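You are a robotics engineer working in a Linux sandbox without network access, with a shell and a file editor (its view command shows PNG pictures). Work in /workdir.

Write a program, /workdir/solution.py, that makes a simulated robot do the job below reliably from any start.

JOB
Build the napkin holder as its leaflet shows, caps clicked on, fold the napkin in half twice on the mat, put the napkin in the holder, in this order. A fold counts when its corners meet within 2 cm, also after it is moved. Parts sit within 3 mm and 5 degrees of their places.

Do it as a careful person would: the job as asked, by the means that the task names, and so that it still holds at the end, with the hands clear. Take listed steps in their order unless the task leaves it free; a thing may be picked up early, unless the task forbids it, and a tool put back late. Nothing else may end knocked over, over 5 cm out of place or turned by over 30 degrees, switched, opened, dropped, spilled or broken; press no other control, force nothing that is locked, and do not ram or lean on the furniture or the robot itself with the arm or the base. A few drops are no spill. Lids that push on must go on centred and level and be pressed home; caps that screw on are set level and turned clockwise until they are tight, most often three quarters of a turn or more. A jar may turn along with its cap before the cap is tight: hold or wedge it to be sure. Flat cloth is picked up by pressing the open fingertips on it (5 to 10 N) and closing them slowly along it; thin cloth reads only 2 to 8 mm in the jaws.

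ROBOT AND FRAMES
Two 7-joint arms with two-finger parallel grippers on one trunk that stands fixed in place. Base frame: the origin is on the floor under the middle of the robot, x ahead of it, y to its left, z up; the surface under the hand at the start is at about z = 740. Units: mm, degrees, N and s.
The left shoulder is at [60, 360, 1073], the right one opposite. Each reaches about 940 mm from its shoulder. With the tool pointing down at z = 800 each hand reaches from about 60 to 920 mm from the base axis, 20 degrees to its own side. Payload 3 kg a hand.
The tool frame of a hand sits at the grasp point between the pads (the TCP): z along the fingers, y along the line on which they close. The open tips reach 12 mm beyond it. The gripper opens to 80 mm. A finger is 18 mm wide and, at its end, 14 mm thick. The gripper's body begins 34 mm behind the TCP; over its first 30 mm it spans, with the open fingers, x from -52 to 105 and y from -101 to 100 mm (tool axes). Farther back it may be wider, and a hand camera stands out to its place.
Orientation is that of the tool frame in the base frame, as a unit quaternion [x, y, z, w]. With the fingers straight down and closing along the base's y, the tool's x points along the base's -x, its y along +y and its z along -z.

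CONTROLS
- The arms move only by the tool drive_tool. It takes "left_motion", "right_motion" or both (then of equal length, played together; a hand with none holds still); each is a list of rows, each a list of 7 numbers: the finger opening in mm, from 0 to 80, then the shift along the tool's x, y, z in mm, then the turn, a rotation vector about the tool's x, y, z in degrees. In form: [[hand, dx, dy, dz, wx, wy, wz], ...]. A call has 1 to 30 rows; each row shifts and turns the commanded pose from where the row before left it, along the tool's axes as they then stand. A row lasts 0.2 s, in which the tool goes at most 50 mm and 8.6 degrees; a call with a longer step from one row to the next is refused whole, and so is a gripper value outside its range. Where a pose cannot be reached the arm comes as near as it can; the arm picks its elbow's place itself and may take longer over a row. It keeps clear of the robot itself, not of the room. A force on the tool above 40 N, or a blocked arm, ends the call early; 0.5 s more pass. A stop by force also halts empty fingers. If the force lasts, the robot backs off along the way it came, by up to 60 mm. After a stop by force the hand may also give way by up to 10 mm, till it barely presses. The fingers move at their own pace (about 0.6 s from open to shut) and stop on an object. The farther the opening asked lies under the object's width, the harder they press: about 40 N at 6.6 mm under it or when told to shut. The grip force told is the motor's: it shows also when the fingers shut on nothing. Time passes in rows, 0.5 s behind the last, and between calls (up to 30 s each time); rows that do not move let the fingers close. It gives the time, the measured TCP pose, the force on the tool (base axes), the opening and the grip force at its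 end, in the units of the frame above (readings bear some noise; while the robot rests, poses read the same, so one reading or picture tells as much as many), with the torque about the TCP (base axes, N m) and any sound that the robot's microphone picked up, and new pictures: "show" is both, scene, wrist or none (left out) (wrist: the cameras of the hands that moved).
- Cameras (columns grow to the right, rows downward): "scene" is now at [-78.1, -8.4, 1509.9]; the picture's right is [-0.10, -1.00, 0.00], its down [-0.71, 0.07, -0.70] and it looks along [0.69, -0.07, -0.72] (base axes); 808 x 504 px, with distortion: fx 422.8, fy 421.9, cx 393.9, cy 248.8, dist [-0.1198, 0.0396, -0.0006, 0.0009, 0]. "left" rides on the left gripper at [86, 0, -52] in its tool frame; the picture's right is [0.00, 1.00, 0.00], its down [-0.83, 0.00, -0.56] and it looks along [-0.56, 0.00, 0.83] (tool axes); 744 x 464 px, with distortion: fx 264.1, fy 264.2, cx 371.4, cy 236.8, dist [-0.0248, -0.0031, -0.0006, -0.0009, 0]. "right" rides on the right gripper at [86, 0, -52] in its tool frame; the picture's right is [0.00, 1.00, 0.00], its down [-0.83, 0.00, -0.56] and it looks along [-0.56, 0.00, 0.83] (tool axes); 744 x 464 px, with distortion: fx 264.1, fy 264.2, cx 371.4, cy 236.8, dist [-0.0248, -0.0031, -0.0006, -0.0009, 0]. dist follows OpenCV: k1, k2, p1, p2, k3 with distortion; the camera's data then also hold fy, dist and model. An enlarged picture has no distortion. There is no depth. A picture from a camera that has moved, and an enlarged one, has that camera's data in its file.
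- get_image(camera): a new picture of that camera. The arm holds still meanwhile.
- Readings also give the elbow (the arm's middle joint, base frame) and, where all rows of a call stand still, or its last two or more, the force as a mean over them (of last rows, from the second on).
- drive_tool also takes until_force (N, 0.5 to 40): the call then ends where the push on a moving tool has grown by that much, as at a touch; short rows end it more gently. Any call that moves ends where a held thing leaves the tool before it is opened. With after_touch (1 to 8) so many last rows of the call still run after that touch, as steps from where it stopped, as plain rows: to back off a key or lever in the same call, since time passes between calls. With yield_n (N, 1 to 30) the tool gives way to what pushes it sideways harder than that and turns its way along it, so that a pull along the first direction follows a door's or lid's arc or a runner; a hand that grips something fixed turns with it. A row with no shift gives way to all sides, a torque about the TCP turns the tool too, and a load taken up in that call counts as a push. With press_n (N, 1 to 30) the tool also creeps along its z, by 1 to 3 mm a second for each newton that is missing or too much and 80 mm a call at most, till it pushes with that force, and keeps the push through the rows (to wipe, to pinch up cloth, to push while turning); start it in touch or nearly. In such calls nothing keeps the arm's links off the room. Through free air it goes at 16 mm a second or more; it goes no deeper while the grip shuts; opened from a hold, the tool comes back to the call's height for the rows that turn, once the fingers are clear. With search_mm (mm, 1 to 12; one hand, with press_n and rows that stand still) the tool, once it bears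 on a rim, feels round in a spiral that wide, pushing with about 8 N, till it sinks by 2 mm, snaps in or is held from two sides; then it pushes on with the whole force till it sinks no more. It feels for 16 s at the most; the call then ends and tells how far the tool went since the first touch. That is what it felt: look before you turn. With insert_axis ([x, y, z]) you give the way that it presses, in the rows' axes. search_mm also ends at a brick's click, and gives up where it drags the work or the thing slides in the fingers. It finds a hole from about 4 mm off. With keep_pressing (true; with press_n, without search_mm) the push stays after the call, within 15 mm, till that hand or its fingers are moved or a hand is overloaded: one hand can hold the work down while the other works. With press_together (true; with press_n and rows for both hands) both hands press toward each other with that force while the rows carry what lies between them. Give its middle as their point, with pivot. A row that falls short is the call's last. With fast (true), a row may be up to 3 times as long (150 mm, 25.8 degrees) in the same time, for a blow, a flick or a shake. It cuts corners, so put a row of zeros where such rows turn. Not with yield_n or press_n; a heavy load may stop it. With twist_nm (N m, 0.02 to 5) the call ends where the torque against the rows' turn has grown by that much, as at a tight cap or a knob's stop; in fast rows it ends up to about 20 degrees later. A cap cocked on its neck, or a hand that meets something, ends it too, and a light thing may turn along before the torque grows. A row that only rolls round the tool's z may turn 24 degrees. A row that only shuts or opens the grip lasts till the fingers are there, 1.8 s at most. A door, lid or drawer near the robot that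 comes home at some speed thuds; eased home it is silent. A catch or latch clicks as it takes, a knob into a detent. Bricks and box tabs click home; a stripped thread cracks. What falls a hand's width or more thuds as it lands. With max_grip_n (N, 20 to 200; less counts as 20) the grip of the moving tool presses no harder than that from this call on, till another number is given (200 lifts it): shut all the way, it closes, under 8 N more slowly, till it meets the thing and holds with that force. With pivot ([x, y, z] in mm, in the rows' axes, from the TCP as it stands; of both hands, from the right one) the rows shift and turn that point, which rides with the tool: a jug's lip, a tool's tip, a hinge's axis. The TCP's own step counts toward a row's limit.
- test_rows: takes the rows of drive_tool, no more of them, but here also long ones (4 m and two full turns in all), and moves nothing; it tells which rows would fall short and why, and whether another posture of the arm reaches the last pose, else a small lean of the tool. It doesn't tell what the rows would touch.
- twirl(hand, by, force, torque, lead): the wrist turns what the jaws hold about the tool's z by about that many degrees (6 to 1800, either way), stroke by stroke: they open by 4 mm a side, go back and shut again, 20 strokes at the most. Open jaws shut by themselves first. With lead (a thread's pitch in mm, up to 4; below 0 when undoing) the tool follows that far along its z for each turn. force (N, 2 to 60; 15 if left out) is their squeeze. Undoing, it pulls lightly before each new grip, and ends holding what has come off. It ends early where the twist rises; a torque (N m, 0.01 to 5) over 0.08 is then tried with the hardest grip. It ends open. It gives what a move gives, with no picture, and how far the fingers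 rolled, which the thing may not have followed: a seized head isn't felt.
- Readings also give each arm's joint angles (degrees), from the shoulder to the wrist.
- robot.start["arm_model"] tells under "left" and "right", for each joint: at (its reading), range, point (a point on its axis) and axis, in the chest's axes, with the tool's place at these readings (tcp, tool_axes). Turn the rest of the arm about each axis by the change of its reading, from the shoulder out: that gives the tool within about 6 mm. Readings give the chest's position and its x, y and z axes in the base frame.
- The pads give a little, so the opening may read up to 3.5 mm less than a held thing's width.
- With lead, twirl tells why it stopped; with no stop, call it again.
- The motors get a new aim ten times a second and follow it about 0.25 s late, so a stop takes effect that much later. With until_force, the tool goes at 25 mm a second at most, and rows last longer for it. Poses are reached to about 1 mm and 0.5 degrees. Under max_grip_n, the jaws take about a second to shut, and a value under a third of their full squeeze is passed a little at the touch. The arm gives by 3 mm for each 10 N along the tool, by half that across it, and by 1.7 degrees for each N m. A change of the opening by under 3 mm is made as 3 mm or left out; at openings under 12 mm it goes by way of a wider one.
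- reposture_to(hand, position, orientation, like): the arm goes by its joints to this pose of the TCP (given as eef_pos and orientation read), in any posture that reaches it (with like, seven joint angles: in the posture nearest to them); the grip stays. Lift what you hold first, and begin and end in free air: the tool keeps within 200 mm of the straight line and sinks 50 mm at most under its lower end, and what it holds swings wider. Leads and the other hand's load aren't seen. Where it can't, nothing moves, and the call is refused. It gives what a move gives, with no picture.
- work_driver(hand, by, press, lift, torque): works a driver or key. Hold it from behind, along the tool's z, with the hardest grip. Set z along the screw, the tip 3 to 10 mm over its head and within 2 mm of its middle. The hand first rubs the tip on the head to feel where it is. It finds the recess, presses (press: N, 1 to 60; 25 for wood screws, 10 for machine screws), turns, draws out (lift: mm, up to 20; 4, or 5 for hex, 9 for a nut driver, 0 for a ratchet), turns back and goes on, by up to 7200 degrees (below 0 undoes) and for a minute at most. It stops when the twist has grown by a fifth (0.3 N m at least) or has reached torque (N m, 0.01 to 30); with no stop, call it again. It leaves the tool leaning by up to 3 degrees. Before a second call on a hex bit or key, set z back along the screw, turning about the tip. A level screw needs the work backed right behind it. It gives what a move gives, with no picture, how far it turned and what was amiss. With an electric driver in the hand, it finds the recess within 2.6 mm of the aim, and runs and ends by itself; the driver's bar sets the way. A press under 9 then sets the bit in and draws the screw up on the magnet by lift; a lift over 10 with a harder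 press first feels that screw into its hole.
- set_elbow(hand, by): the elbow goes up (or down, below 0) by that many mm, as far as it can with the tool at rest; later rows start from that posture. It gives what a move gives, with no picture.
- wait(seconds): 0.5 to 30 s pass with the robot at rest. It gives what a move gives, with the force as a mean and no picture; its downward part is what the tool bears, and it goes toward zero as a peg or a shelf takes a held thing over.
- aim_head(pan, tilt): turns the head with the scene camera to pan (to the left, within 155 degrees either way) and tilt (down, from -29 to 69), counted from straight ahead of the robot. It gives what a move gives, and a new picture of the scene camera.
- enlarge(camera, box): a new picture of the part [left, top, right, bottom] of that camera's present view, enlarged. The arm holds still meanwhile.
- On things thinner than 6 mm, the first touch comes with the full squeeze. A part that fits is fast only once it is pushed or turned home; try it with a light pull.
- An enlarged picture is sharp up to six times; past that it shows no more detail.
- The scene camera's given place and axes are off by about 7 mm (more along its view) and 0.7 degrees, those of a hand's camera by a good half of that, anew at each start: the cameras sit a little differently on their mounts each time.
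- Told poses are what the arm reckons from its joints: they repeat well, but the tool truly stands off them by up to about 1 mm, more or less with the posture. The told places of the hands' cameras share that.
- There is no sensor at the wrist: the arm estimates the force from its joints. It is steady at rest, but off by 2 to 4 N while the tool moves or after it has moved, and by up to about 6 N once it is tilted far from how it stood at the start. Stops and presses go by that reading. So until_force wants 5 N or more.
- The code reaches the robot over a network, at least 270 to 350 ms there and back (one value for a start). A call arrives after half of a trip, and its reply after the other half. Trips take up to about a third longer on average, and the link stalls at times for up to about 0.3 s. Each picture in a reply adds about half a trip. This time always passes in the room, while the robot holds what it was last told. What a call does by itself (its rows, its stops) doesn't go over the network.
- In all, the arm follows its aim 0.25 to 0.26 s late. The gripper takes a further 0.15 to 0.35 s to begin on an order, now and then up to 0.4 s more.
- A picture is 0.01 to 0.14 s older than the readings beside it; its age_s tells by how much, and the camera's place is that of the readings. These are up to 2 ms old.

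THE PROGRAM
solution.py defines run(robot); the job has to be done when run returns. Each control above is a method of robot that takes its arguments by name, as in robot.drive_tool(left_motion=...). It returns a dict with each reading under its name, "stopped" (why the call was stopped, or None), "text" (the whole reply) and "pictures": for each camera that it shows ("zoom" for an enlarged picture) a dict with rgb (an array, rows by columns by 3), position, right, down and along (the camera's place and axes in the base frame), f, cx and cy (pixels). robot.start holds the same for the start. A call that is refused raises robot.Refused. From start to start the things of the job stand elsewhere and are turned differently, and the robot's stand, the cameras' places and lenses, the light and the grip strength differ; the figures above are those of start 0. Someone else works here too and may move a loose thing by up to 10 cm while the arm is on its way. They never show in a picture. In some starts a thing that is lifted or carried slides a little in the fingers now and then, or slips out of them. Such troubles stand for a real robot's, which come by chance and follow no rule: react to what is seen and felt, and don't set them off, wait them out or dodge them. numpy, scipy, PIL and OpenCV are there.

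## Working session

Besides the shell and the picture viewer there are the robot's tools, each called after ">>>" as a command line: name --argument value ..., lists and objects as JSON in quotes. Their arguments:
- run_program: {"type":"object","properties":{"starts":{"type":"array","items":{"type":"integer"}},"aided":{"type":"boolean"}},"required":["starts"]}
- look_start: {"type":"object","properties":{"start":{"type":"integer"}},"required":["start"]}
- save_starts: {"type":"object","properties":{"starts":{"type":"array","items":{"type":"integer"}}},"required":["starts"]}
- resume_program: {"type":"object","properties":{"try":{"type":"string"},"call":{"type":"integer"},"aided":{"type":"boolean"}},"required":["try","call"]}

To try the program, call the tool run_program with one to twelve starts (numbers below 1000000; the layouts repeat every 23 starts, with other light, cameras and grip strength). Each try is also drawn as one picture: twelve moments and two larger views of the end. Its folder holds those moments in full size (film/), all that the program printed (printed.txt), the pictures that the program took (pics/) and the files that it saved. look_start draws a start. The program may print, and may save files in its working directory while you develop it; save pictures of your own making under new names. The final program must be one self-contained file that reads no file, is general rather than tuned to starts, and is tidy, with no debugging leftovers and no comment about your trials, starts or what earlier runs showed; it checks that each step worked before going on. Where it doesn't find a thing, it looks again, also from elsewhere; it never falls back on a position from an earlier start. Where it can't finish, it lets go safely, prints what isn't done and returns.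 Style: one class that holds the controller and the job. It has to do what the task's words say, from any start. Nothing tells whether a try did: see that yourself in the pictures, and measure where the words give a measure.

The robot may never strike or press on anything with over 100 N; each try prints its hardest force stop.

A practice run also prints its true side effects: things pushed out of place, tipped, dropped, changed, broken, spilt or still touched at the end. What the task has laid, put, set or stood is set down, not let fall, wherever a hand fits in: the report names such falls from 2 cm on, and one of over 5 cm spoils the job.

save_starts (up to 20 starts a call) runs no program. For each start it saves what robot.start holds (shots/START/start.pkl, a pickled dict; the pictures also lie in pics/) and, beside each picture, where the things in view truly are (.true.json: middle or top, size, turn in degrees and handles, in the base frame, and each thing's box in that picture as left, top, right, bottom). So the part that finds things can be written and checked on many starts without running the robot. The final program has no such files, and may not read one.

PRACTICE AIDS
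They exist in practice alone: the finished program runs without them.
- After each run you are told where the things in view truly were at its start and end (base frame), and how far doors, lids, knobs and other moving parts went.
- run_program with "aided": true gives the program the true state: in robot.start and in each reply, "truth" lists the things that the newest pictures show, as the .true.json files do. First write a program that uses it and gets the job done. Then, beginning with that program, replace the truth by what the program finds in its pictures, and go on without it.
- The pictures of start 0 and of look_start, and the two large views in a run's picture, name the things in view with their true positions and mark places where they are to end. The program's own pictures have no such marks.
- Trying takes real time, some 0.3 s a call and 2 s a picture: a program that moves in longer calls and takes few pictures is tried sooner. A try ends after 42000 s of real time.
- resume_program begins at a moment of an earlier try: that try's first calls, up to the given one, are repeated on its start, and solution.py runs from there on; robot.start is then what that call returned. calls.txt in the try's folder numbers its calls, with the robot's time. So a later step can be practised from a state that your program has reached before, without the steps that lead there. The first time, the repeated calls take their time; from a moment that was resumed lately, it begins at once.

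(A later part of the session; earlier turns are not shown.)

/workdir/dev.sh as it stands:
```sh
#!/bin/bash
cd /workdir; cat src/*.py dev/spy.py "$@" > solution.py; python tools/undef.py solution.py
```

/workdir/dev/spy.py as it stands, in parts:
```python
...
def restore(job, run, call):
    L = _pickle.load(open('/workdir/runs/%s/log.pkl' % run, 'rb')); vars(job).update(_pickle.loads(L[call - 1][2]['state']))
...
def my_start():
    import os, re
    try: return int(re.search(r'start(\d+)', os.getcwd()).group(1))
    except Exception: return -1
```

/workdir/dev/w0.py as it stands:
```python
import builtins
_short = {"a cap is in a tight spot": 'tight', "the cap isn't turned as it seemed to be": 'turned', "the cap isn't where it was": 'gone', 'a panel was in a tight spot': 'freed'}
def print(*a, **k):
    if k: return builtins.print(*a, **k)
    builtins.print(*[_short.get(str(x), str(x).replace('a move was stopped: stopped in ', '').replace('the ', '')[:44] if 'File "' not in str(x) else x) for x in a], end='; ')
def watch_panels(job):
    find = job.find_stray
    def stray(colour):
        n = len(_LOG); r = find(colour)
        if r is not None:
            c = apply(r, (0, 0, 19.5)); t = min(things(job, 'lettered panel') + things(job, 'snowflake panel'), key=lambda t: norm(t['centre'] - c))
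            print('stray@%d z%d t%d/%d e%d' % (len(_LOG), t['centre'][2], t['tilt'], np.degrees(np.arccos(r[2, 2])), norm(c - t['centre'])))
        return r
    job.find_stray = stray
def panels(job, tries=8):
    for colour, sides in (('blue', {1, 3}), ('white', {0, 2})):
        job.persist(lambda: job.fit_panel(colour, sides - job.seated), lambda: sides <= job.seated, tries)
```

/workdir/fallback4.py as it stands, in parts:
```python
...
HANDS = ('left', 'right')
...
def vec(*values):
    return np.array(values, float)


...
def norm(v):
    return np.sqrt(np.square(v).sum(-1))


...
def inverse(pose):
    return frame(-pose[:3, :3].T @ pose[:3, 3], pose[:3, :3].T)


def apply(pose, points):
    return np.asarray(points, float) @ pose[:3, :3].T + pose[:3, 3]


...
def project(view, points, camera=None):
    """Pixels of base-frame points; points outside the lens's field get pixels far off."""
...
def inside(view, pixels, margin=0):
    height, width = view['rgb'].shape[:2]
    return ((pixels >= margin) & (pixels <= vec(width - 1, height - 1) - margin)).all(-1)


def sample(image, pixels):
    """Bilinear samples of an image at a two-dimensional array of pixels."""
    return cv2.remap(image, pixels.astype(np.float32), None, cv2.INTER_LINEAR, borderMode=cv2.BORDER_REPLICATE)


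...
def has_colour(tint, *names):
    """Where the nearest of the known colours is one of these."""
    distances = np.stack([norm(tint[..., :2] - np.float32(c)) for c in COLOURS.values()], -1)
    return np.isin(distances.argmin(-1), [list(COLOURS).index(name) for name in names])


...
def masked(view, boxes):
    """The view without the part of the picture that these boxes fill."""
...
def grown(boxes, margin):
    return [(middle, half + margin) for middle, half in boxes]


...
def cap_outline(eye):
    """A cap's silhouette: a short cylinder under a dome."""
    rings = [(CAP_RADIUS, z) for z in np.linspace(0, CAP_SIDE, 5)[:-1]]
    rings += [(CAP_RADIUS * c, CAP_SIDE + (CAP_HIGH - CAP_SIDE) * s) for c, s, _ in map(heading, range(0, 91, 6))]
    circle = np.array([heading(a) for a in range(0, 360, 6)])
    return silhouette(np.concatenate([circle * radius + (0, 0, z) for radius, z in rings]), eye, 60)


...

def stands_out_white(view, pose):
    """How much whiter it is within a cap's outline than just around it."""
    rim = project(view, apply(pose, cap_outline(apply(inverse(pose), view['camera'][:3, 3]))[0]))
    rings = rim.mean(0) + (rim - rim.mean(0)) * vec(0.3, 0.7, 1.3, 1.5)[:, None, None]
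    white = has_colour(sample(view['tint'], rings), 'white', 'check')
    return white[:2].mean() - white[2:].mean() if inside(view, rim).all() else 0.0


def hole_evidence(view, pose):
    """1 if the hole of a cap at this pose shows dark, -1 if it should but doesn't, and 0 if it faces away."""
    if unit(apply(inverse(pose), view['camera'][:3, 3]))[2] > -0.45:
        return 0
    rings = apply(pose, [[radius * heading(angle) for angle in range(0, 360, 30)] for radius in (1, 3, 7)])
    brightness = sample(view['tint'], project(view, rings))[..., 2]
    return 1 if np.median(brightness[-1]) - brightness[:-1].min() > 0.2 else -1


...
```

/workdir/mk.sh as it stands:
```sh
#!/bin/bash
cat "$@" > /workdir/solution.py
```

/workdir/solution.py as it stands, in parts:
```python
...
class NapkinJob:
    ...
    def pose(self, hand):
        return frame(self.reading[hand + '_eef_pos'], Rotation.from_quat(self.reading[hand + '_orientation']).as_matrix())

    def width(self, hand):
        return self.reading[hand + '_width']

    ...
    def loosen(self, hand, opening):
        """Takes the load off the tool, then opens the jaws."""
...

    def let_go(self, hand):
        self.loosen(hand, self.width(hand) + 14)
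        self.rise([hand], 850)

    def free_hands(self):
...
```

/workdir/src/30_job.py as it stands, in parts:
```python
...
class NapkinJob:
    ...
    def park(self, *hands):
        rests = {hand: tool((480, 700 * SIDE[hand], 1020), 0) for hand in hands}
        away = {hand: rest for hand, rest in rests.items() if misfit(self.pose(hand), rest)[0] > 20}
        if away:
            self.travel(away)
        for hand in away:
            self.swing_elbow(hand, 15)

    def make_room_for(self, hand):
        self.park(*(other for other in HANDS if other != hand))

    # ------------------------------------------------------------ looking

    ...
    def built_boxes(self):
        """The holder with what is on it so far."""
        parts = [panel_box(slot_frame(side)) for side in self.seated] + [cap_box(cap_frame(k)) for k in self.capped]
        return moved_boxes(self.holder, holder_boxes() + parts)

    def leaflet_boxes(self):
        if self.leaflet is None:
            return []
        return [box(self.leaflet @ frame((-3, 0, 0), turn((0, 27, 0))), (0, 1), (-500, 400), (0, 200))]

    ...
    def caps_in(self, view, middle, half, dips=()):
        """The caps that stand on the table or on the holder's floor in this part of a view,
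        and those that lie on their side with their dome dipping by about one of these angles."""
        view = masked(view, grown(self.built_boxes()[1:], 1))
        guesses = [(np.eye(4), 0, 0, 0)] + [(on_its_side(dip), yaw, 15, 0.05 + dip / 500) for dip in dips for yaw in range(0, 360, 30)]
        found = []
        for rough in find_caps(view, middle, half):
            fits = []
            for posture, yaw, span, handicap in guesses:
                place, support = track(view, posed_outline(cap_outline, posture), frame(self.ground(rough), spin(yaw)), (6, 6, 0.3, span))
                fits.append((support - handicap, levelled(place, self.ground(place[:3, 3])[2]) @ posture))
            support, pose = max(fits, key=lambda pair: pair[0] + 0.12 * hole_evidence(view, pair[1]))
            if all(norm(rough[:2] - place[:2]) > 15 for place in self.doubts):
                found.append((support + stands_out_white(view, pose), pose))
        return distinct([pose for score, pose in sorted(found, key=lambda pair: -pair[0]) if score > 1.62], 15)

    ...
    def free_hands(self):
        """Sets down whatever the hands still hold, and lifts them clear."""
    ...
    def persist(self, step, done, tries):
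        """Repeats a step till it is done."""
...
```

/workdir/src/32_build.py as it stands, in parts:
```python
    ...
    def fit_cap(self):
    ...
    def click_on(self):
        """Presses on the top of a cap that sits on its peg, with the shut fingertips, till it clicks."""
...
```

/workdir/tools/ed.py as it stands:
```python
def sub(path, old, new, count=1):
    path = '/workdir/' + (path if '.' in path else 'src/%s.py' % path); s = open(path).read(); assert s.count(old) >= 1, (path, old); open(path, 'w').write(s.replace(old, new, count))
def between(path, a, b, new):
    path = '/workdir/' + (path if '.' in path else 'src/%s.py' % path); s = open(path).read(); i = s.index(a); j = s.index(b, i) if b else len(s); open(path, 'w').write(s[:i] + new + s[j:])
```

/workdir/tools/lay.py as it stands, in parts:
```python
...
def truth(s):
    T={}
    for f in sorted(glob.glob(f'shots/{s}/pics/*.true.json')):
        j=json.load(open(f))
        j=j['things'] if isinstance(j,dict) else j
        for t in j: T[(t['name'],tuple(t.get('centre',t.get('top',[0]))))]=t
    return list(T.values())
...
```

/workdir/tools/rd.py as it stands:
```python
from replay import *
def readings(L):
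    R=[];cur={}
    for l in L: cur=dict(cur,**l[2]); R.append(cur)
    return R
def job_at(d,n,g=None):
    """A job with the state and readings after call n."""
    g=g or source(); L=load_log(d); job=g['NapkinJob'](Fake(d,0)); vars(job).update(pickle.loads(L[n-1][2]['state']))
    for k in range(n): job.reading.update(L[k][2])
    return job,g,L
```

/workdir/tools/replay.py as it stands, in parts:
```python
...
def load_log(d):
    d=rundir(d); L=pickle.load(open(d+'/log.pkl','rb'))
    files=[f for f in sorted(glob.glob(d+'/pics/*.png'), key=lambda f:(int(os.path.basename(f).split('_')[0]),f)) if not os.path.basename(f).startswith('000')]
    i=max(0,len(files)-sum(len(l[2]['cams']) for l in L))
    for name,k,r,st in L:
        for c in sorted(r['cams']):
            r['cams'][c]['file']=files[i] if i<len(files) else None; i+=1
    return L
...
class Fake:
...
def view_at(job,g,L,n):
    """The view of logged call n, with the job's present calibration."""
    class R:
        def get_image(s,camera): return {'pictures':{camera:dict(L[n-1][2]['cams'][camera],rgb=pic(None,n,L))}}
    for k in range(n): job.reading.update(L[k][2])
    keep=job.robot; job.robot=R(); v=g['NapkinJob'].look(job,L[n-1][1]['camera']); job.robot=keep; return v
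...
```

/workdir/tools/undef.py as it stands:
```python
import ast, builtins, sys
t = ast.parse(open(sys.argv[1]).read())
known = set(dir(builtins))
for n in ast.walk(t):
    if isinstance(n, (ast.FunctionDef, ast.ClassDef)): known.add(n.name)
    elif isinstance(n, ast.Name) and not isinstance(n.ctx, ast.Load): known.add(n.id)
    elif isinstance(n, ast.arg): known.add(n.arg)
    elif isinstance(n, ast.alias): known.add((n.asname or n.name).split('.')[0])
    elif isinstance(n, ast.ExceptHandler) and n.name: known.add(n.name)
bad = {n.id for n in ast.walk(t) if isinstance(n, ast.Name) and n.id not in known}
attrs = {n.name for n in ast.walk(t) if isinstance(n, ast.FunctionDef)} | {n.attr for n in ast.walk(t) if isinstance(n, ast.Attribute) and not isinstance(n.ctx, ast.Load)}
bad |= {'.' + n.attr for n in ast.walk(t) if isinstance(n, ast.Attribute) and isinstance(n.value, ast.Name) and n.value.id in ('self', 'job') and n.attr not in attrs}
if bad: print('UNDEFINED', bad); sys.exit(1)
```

```bash
cd /workdir && cp -r src src_bak_ctx_h && cd tools && python - <<'E'
from ed import *
between('27_find', "def stands_out_white(view, pose):", "def hole_evidence(", '''def stands_out_white(view, pose):
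    """How much whiter it is within a cap's outline than just around it, where the picture isn't masked."""
    rim = project(view, apply(pose, cap_outline(apply(inverse(pose), view['camera'][:3, 3]))[0]))
    rings = rim.mean(0) + (rim - rim.mean(0)) * vec(0.3, 0.7, 1.3, 1.5)[:, None, None]
    seen = sample(view['covered'], rings) < 0.5
    white = has_colour(sample(view['tint'], rings), 'white', 'check') & seen
    within, around = (white[k:k + 2].mean() / max(seen[k:k + 2].mean(), 0.45) for k in (0, 2))
    return within - around if inside(view, rim).all() else 0.0


''')
sub('30_job', """        view = masked(view, grown(self.built_boxes()[1:], 1))
        guesses""", """        view = masked(view, grown(self.built_boxes()[1:], 1))
        without_leaflet = masked(view, self.leaflet_boxes())
        guesses""")
sub('30_job', "found.append((support + stands_out_white(view, pose), pose))", "found.append((support + stands_out_white(without_leaflet, pose), pose))")
sub('30_job', """    def make_room_for(self, hand):
        self.park(*(other for other in HANDS if other != hand))""", """    def make_room_for(self, hand):
        \"\"\"Parks the other hand, and this one too if it is empty and its arm has wound itself up.\"\"\"
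        wound_up = hand not in self.held and abs(self.reading[hand + '_joint angles'][0]) > 100
        self.park(*(other for other in HANDS if other != hand or wound_up))""")
E
cat > t60.py <<'E'
from rd import *
from multiprocessing import Pool
import collections
def src(p):
    g={}; exec(compile(''.join(open(f).read() for f in sorted(glob.glob(p+'/*.py'))),'src','exec'),g); return g
G=[src('/workdir/src_bak_ctx_h'),src('/workdir/src')]
def one(a):
    d,part=a; cv2.setNumThreads(1)
    L=load_log(d); res=[]; lines=open(d+'/spy.txt').read().splitlines()
    ks=[(int(l.split()[0][1:]),l.split()[1]) for l in lines if 'camera=' in l and 'scene' not in l]
    ks=[(k,w) for k,w in ks if any(s in w for s in ('see_caps','locate_cap','views_round','click_on'))]
    sel=[]
    for s,m in (('see_caps',10),('locate_cap',8),('views_round',8),('click_on',4)): sel+=[x for x in ks if s in x[1]][:m]
    for k,w in sel[part::3]:
        tr=[np.array(t['centre']) for t in truth(L[k-1][2],'snow cap')]; out=[]
        for g in G:
            job=g['NapkinJob'](Fake(d,0)); vars(job).update(pickle.loads(L[k-1][2]['state'])); job.doubts=[]
            v=view_at(job,g,L,k); tp=v['tool'][:3,3]+v['tool'][:3,2]*80
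            if 'click_on' in w:
                cap,s=g['track'](v,g['cap_outline'],job.holder@g['cap_frame'](min(job.capped-job.clicked)),(2.5,2.5,2,0)); out.append((round(s+g['stands_out_white'](v,cap),2),0)); continue
            if 'see_caps' in w: caps=job.caps_in(v,job.holder[:2,3]+(80,0),(280,400))
            elif 'locate' in w: caps=job.caps_in(v,tp[:2],30,dips=(0,30))
            else: caps=job.caps_in(v,tp[:2],240,dips=(10,))
            good=sum(min([np.linalg.norm(g['cap_middle'](c)-t) for t in tr]+[99])<12 for c in caps); out.append((good,len(caps)-good))
        res.append((d[-4:],k,w.split('>')[0] if 'click' not in w else 'click',out))
    return res
if __name__=='__main__':
    ds=sorted(glob.glob('/workdir/runs/281_*'))+sorted(glob.glob('/workdir/runs/280_*'))[:3]
    R=sum(Pool(os.cpu_count()).map(one,[(d,p) for d in ds for p in range(3)],1),[])
    T=collections.defaultdict(lambda:np.zeros((2,2)))
    for d,k,w,o in R:
        T[w]+=o
        if o[1][0]<o[0][0]-0.05 or o[1][1]>o[0][1]: print(d,k,w,o)
    print({w:t.tolist() for w,t in T.items()})
E
nproc; time OMP_NUM_THREADS=1 timeout 500 python t60.py | sed 's/np.int64//g; s/np.float64//g' | tail -30
```

```text
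2
{'see_caps': [[161.0, 39.0], [166.0, 39.0]], 'pick': [[39.0, 2.0], [39.0, 2.0]], 'views_round': [[70.0, 12.0], [75.0, 12.0]], 'click': [[31.269999999999996, 0.0], [31.220000000000006, 0.0]]}
real	3m19.289s
user	6m18.785s
sys	0m1.176s
```

```bash
cd /workdir && grep -E "^#(33[6-9]|34[0-9]) " runs/281_start1027/spy.txt | cut -c1-110; cat > dev/x1.py <<'E'
def main(job):
    run, call = {1027: ('281_start1027', 340), 1025: ('281_start1025', 289), 1024: ('281_start1024', 475)}[my_start()]
    restore(job, run, call)
    try: job.persist(lambda: job.click_on() if job.capped - job.clicked else job.fit_cap(), lambda: len(job.clicked) == 4, 12); print('ALL ON')
    except Trouble as t: print(t)
    job.free_hands(); job.park(*HANDS)
E
./dev.sh dev/w0.py dev/x1.py
```

```text
#336 loosen>set_grip  l [665.2, 132.1, 803.7] w34.8 F[-1, 1, -1]
#337 let_go>rise  l [664.7, 131.5, 850.3] w34.8 F[2, 1, -1]
#338 click_on>travel  l [665.8, 133.1, 849.7] w0.0 F[0, 1, 0]
#339 build>click_on camera=left
#339    track track_holder sup 0.86 step [-3.19  0.81  0.03  0.18  0.14 -0.18]
#339    track click_on sup 0.97 step [-0.23 -0.01  0.74  0.   -0.   -0.  ]
#340 build>click_on  l [666.0, 130.4, 827.9] w0.0 F[0, 0, 1]
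#341 build>click_on until_force=27 l [665.5, 129.1, 821.5] w0.0 F[-1, 0, 3] STOP stopped in row 19 (left hand)
#342 click_on>rise  l [664.9, 130.4, 849.2] w0.0 F[0, 0, -1]
#343 park>travel  l [476.5, 698.0, 1020.6] w0.0 F[0, -1, 0]
#344 park>travel  l [479.9, 699.5, 1019.9] w0.0 F[0, 0, 0]
#345 views>travel  r [540.0, 15.1, 930.0] w34.8 F[1, -1, 0]
#346 measure_holder>views camera=right
#346    track track_holder sup 0.91 step [ 2.48  0.35 -0.83  0.05 -0.1   0.05]
#347 views>travel  r [663.4, 16.9, 949.8] w34.8 F[0, 0, 1]
#348 see_caps>views camera=right
#349 views>travel  r [636.1, 18.5, 1040.6] w34.8 F[1, 1, 1]
```

>>> resume_program --try "281_start1027" --call 340 --aided true

```text
start 1027: the program ran to its end; ended at 968 s after 83 calls; force stops 0; side effects: none; picture: runs/282_start1027/film.png
truly, at the start (base frame, mm): holder middle [563.0, 23.0, 768.0], turned -88.0 degrees; snowflake panel middle [621.0, -145.0, 764.0], turned 1.0 degrees; lettered panel middle [622.0, -181.0, 764.0], turned 1.0 degrees; snowflake panel middle [622.0, -217.0, 764.0], turned 1.0 degrees; lettered panel middle [623.0, -253.0, 764.0], turned 1.0 degrees; snow cap middle [749.0, 15.0, 750.0], turned -96.0 degrees; snow cap middle [811.0, 28.0, 750.0], turned -123.0 degrees; snow cap middle [764.0, -142.0, 750.0], turned -39.0 degrees; snow cap middle [761.0, -87.0, 750.0], turned -137.0 degrees; napkin middle [671.0, 390.0, 741.0], its own corners [[451.0, 476.0, 741.0], [582.0, 170.0, 741.0], [889.0, 309.0, 741.0], [762.0, 601.0, 741.0]], 98% lying open; mat top [710.0, 360.0, 740.0], turned 90.0 degrees; holder top [563.0, 23.0, 748.0], turned 92.0 degrees; panel rest middle [622.0, -199.0, 748.0], turned -89.0 degrees; long snowflake arm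 middle [585.0, -372.0, 746.0], turned -3.0 degrees; long snowflake arm middle [585.0, -438.0, 746.0], turned 1.0 degrees; long snowflake arm middle [735.0, -372.0, 746.0], turned 3.0 degrees
truly, at the end (base frame, mm): holder middle [561.0, 18.0, 768.0], turned -88.0 degrees; snowflake panel middle [556.0, 128.0, 768.0], turned 2.0 degrees; lettered panel middle [671.0, 23.0, 768.0], turned 92.0 degrees; snowflake panel middle [565.0, -92.0, 768.0], turned 2.0 degrees; lettered panel middle [451.0, 14.0, 768.0], turned 92.0 degrees; snow cap middle [666.0, 133.0, 798.0], turned 76.0 degrees; snow cap middle [456.0, -97.0, 798.0], turned 153.0 degrees; snow cap middle [447.0, 123.0, 798.0], turned -9.0 degrees; snow cap middle [676.0, -87.0, 798.0], turned 148.0 degrees; napkin middle [671.0, 390.0, 741.0], its own corners [[451.0, 476.0, 741.0], [582.0, 170.0, 741.0], [889.0, 309.0, 741.0], [762.0, 601.0, 741.0]], 98% lying open; mat top [710.0, 360.0, 740.0], turned 90.0 degrees; holder top [561.0, 18.0, 748.0], turned 92.0 degrees; star ornament pack middle [550.0, 860.0, 778.0], turned -90.0 degrees; long snowflake arm middle [585.0, -570.0, 746.0], turned 3.0 degrees; snowflake ornament pack middle [650.0, 860.0, 778.0], turned -84.0 degrees; long snowflake arm middle [585.0, -504.0, 746.0], turned -2.0 degrees
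tight; turned; ALL ON; calls 83 time 968;
```

>>> resume_program --try "281_start1025" --call 289 --aided true

```text
start 1025: the program ran to its end; ended at 1493 s after 315 calls; force stops 1, the hardest at 41 N; side effects: none; picture: runs/283_start1025/film.png
truly, at the start (base frame, mm): holder middle [584.0, -102.0, 768.0], turned 94.0 degrees; snowflake panel middle [618.0, -285.0, 764.0], turned -1.0 degrees; lettered panel middle [617.0, -321.0, 764.0], turned -1.0 degrees; snowflake panel middle [617.0, -357.0, 764.0], turned -1.0 degrees; lettered panel middle [616.0, -393.0, 764.0], turned -1.0 degrees; snow cap middle [786.0, -245.0, 750.0], turned 57.0 degrees; snow cap middle [756.0, -46.0, 750.0], turned -103.0 degrees; snow cap middle [773.0, -317.0, 750.0], turned -164.0 degrees; snow cap middle [794.0, -91.0, 750.0], turned -114.0 degrees; napkin middle [742.0, 318.0, 741.0], its own corners [[548.0, 453.0, 741.0], [605.0, 124.0, 741.0], [935.0, 189.0, 741.0], [879.0, 503.0, 741.0]], 98% lying open; mat top [710.0, 260.0, 740.0], turned 90.0 degrees; holder top [584.0, -102.0, 748.0], turned -86.0 degrees; panel rest middle [617.0, -339.0, 748.0], turned -91.0 degrees; long snowflake arm middle [585.0, -472.0, 746.0], turned -3.0 degrees; napkin holder leaflet middle [944.0, -165.0, 873.0], turned -90.0 degrees; long snowflake arm middle [735.0, -472.0, 746.0], turned 3.0 degrees
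truly, at the end (base frame, mm): holder middle [581.0, -108.0, 768.0], turned 94.0 degrees; snowflake panel middle [574.0, 2.0, 768.0], turned 4.0 degrees; lettered panel middle [472.0, -116.0, 768.0], turned 94.0 degrees; snowflake panel middle [588.0, -218.0, 768.0], turned 4.0 degrees; lettered panel middle [692.0, -101.0, 768.0], turned 94.0 degrees; snow cap middle [464.0, -6.0, 798.0], turned 102.0 degrees; snow cap middle [479.0, -225.0, 798.0], turned -84.0 degrees; snow cap middle [301.0, -113.0, 750.0], turned -59.0 degrees; snow cap middle [684.0, 9.0, 799.0], turned 172.0 degrees; napkin middle [742.0, 318.0, 741.0], its own corners [[548.0, 453.0, 741.0], [605.0, 124.0, 741.0], [935.0, 189.0, 741.0], [879.0, 503.0, 741.0]], 98% lying open; mat top [710.0, 260.0, 740.0], turned 90.0 degrees; holder top [581.0, -108.0, 748.0], turned -86.0 degrees; star ornament pack middle [550.0, 760.0, 778.0], turned -90.0 degrees; long snowflake arm middle [585.0, -670.0, 746.0], turned 3.0 degrees; snowflake ornament pack middle [650.0, 760.0, 778.0], turned -84.0 degrees; long snowflake arm middle [585.0, -604.0, 746.0], turned -2.0 degrees
turned; gone; turned; gone; gone; gone; gone; gone; no cap can be brought to a post; gone; jaws missed part; a step failed again and again; calls 315 time 1493;
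```

```bash
cd /workdir && ./mk.sh src/*.py; grep -E "pick>|fetch|TROUBLE|take>|view_from" runs/283_start1025/spy.txt | cut -c1-125 | head -70; cd tools; python - <<'E'
from rd import *
L=load_log('/workdir/runs/283_start1025'); last=None
for n,l in enumerate(L,1):
    c=[(t['centre'],t['tilt']) for t in truth(l[2],'snow cap') if abs(t['centre'][2]-798.5)>2]
    if c and c!=last: print(n,c); last=c
E
```

```text
#7 pick>travel  r [565.8, -192.5, 835.6] w34.3 F[0, 2, 1]
#8 pick>locate_cap camera=right
#8    TROUBLE the cap isn't turned as it seemed to be
#10 pick>travel  r [565.0, -189.5, 834.6] w34.3 F[0, 2, 3]
#11 pick>locate_cap camera=right
#12 fetch_stray_cap>pick  r [564.0, -189.1, 822.7] w34.3 F[-1, 2, 3]
#13 pick>reach_in until_force=9 r [564.0, -188.1, 766.7] w34.3 F[-2, 0, 1]
#14 take>set_grip  r [564.0, -188.0, 766.8] w23.0 F[-2, 0, 1]
#15 pick>rise  r [563.8, -188.7, 849.9] w23.0 F[-1, 1, -2]
#16 fetch_stray_cap>travel  r [367.2, -107.0, 777.4] w23.0 F[-3, 1, 2]
#17 fit_cap>fetch_stray_cap until_force=7 r [366.6, -108.2, 759.4] w23.0 F[0, 2, 1] STOP stopped in row 15 (right hand): the 
#20 view_from_above>travel  r [331.8, -47.2, 860.2] w37.0 F[1, 2, 2]
#21 fetch_stray_cap>view_from_above camera=right
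#24 pick>travel  l [361.4, -109.1, 834.7] w33.6 F[-1, 2, -3]
#25 pick>locate_cap camera=left
#26 fetch_stray_cap>pick  l [362.9, -109.1, 822.0] w33.6 F[-1, 1, -3]
#27 pick>reach_in until_force=9 l [363.3, -108.9, 756.9] w33.6 F[0, 2, -2]
#28 take>set_grip  l [363.2, -109.0, 757.1] w20.6 F[0, 2, -2]
#29 pick>rise  l [363.9, -107.7, 849.8] w20.6 F[0, 1, -4]
#30 fetch_stray_cap>travel  l [366.0, -110.0, 777.5] w20.6 F[1, 0, -2]
#31 fit_cap>fetch_stray_cap until_force=7 l [367.0, -107.7, 756.5] w20.6 F[0, 2, -1] STOP stopped in row 18 (left hand): the 
#34 view_from_above>travel  l [301.0, -85.0, 860.0] w34.6 F[0, 2, -2]
#35 fetch_stray_cap>view_from_above camera=left
#35    TROUBLE the cap isn't where it was
#55 pick>travel  r [392.3, -147.9, 834.9] w34.1 F[0, 1, 4]
#56 pick>locate_cap camera=right
#56    TROUBLE the cap isn't turned as it seemed to be
#58 pick>travel  r [388.5, -147.0, 835.6] w34.1 F[-1, 2, 2]
#59 pick>locate_cap camera=right
#60 fetch_stray_cap>pick  r [389.8, -147.8, 821.5] w34.1 F[0, 3, 3]
#61 pick>reach_in until_force=9 r [391.1, -146.3, 757.4] w34.1 F[-2, 2, 5]
#62 take>set_grip  r [390.8, -146.6, 757.3] w20.4 F[-2, 2, 4]
#63 pick>rise  r [390.2, -147.2, 850.0] w20.4 F[1, 2, 2]
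#64 fetch_stray_cap>travel  r [367.1, -107.9, 809.7] w20.4 F[-1, 3, 3]
#65 fetch_stray_cap>travel  r [367.5, -108.0, 778.6] w20.4 F[-1, 1, 4]
#66 fit_cap>fetch_stray_cap until_force=7 r [365.7, -108.9, 756.4] w20.4 F[0, 3, 5] STOP stopped in row 17 (right hand): the 
#70 view_from_above>travel  r [331.4, -47.8, 859.3] w34.3 F[-4, 2, 4]
#71 fetch_stray_cap>view_from_above camera=right
#71    TROUBLE the cap isn't where it was
#96 pick>travel  r [536.9, -604.6, 834.7] w34.3 F[0, 1, 2]
#97 pick>locate_cap camera=right
#97    TROUBLE the cap isn't where it was
#122 pick>travel  r [632.7, -474.0, 834.6] w34.3 F[-3, 0, 2]
#123 pick>locate_cap camera=right
#123    TROUBLE the cap isn't where it was
#176 pick>travel  r [632.0, -536.9, 834.0] w34.3 F[-2, 1, 2]
#177 pick>locate_cap camera=right
#177    TROUBLE the cap isn't where it was
#230 pick>travel  r [633.5, -605.4, 836.5] w34.3 F[-1, 4, 1]
#231 pick>locate_cap camera=right
#231    TROUBLE the cap isn't where it was
#283    TROUBLE no cap can be brought to a post
#288 pick>travel  r [781.5, -467.4, 835.1] w34.3 F[-1, 2, 2]
#289 pick>locate_cap camera=right
#289    TROUBLE the cap isn't where it was
#307 pick>travel  r [365.2, -109.0, 834.7] w34.3 F[-3, 1, 3]
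#308 pick>locate_cap camera=right
#310 pick>reach_in until_force=9 r [363.5, -109.9, 754.3] w34.3 F[-2, 0, 2]
#311 take>set_grip  r [363.6, -110.0, 754.3] w0.0 F[-2, 0, 2]
#312 take>set_grip  r [363.6, -110.0, 754.3] w34.1 F[-2, 0, 2]
#312    TROUBLE the jaws missed the part
#313    TROUBLE a step failed again and again
1 [([563.0, -190.0, 757.0], 126)]
14 [([562.0, -189.0, 757.0], 126)]
15 [([561.0, -190.0, 841.0], 126)]
16 [([365.0, -108.0, 768.0], 117)]
17 [([364.0, -109.0, 750.0], 117)]
18 [([362.0, -107.0, 749.0], 126)]
28 [([363.0, -109.0, 750.0], 126)]
29 [([363.0, -108.0, 842.0], 126)]
30 [([370.0, -116.0, 776.0], 54)]
31 [([371.0, -114.0, 755.0], 53)]
32 [([391.0, -148.0, 751.0], 94)]
33 [([391.0, -148.0, 750.0], 95)]
62 [([391.0, -148.0, 751.0], 95)]
63 [([391.0, -148.0, 843.0], 95)]
64 [([372.0, -112.0, 806.0], 23)]
65 [([372.0, -112.0, 775.0], 23)]
66 [([371.0, -113.0, 753.0], 22)]
67 [([370.0, -113.0, 754.0], 22)]
68 [([364.0, -109.0, 750.0], 0)]
310 [([301.0, -113.0, 750.0], 0)]
```

```bash
cd /workdir/tools && python - <<'E'
from ed import *
sub('30_job', """    def let_go(self, hand):
        self.loosen(hand, self.width(hand) + 14)
""", """    def let_go(self, hand):
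        self.loosen(hand, self.width(hand) + 14)
        self.doubts = [place for place in self.doubts if norm(place - self.pose(hand)[:3, 3]) > 80]
""")
E
cd .. && grep -n "doubts.append" src/*.py | cut -c1-120; ./mk.sh src/*.py && python tools/undef.py solution.py; python -m py_compile solution.py && grep -n -i -E "pickle|open\(|_LOG|truth|debug|imwrite|start[0-9]" solution.py; cp solution.py fallback5.py; wc -l solution.py
```

```text
src/30_job.py:383:            self.doubts.append(middle)
src/32_build.py:148:            self.doubts.append(middle)
src/32_build.py:219:                self.doubts.append(pose[:3, 3])
src/32_build.py:280:            self.doubts.append(place)
2227 solution.py
```

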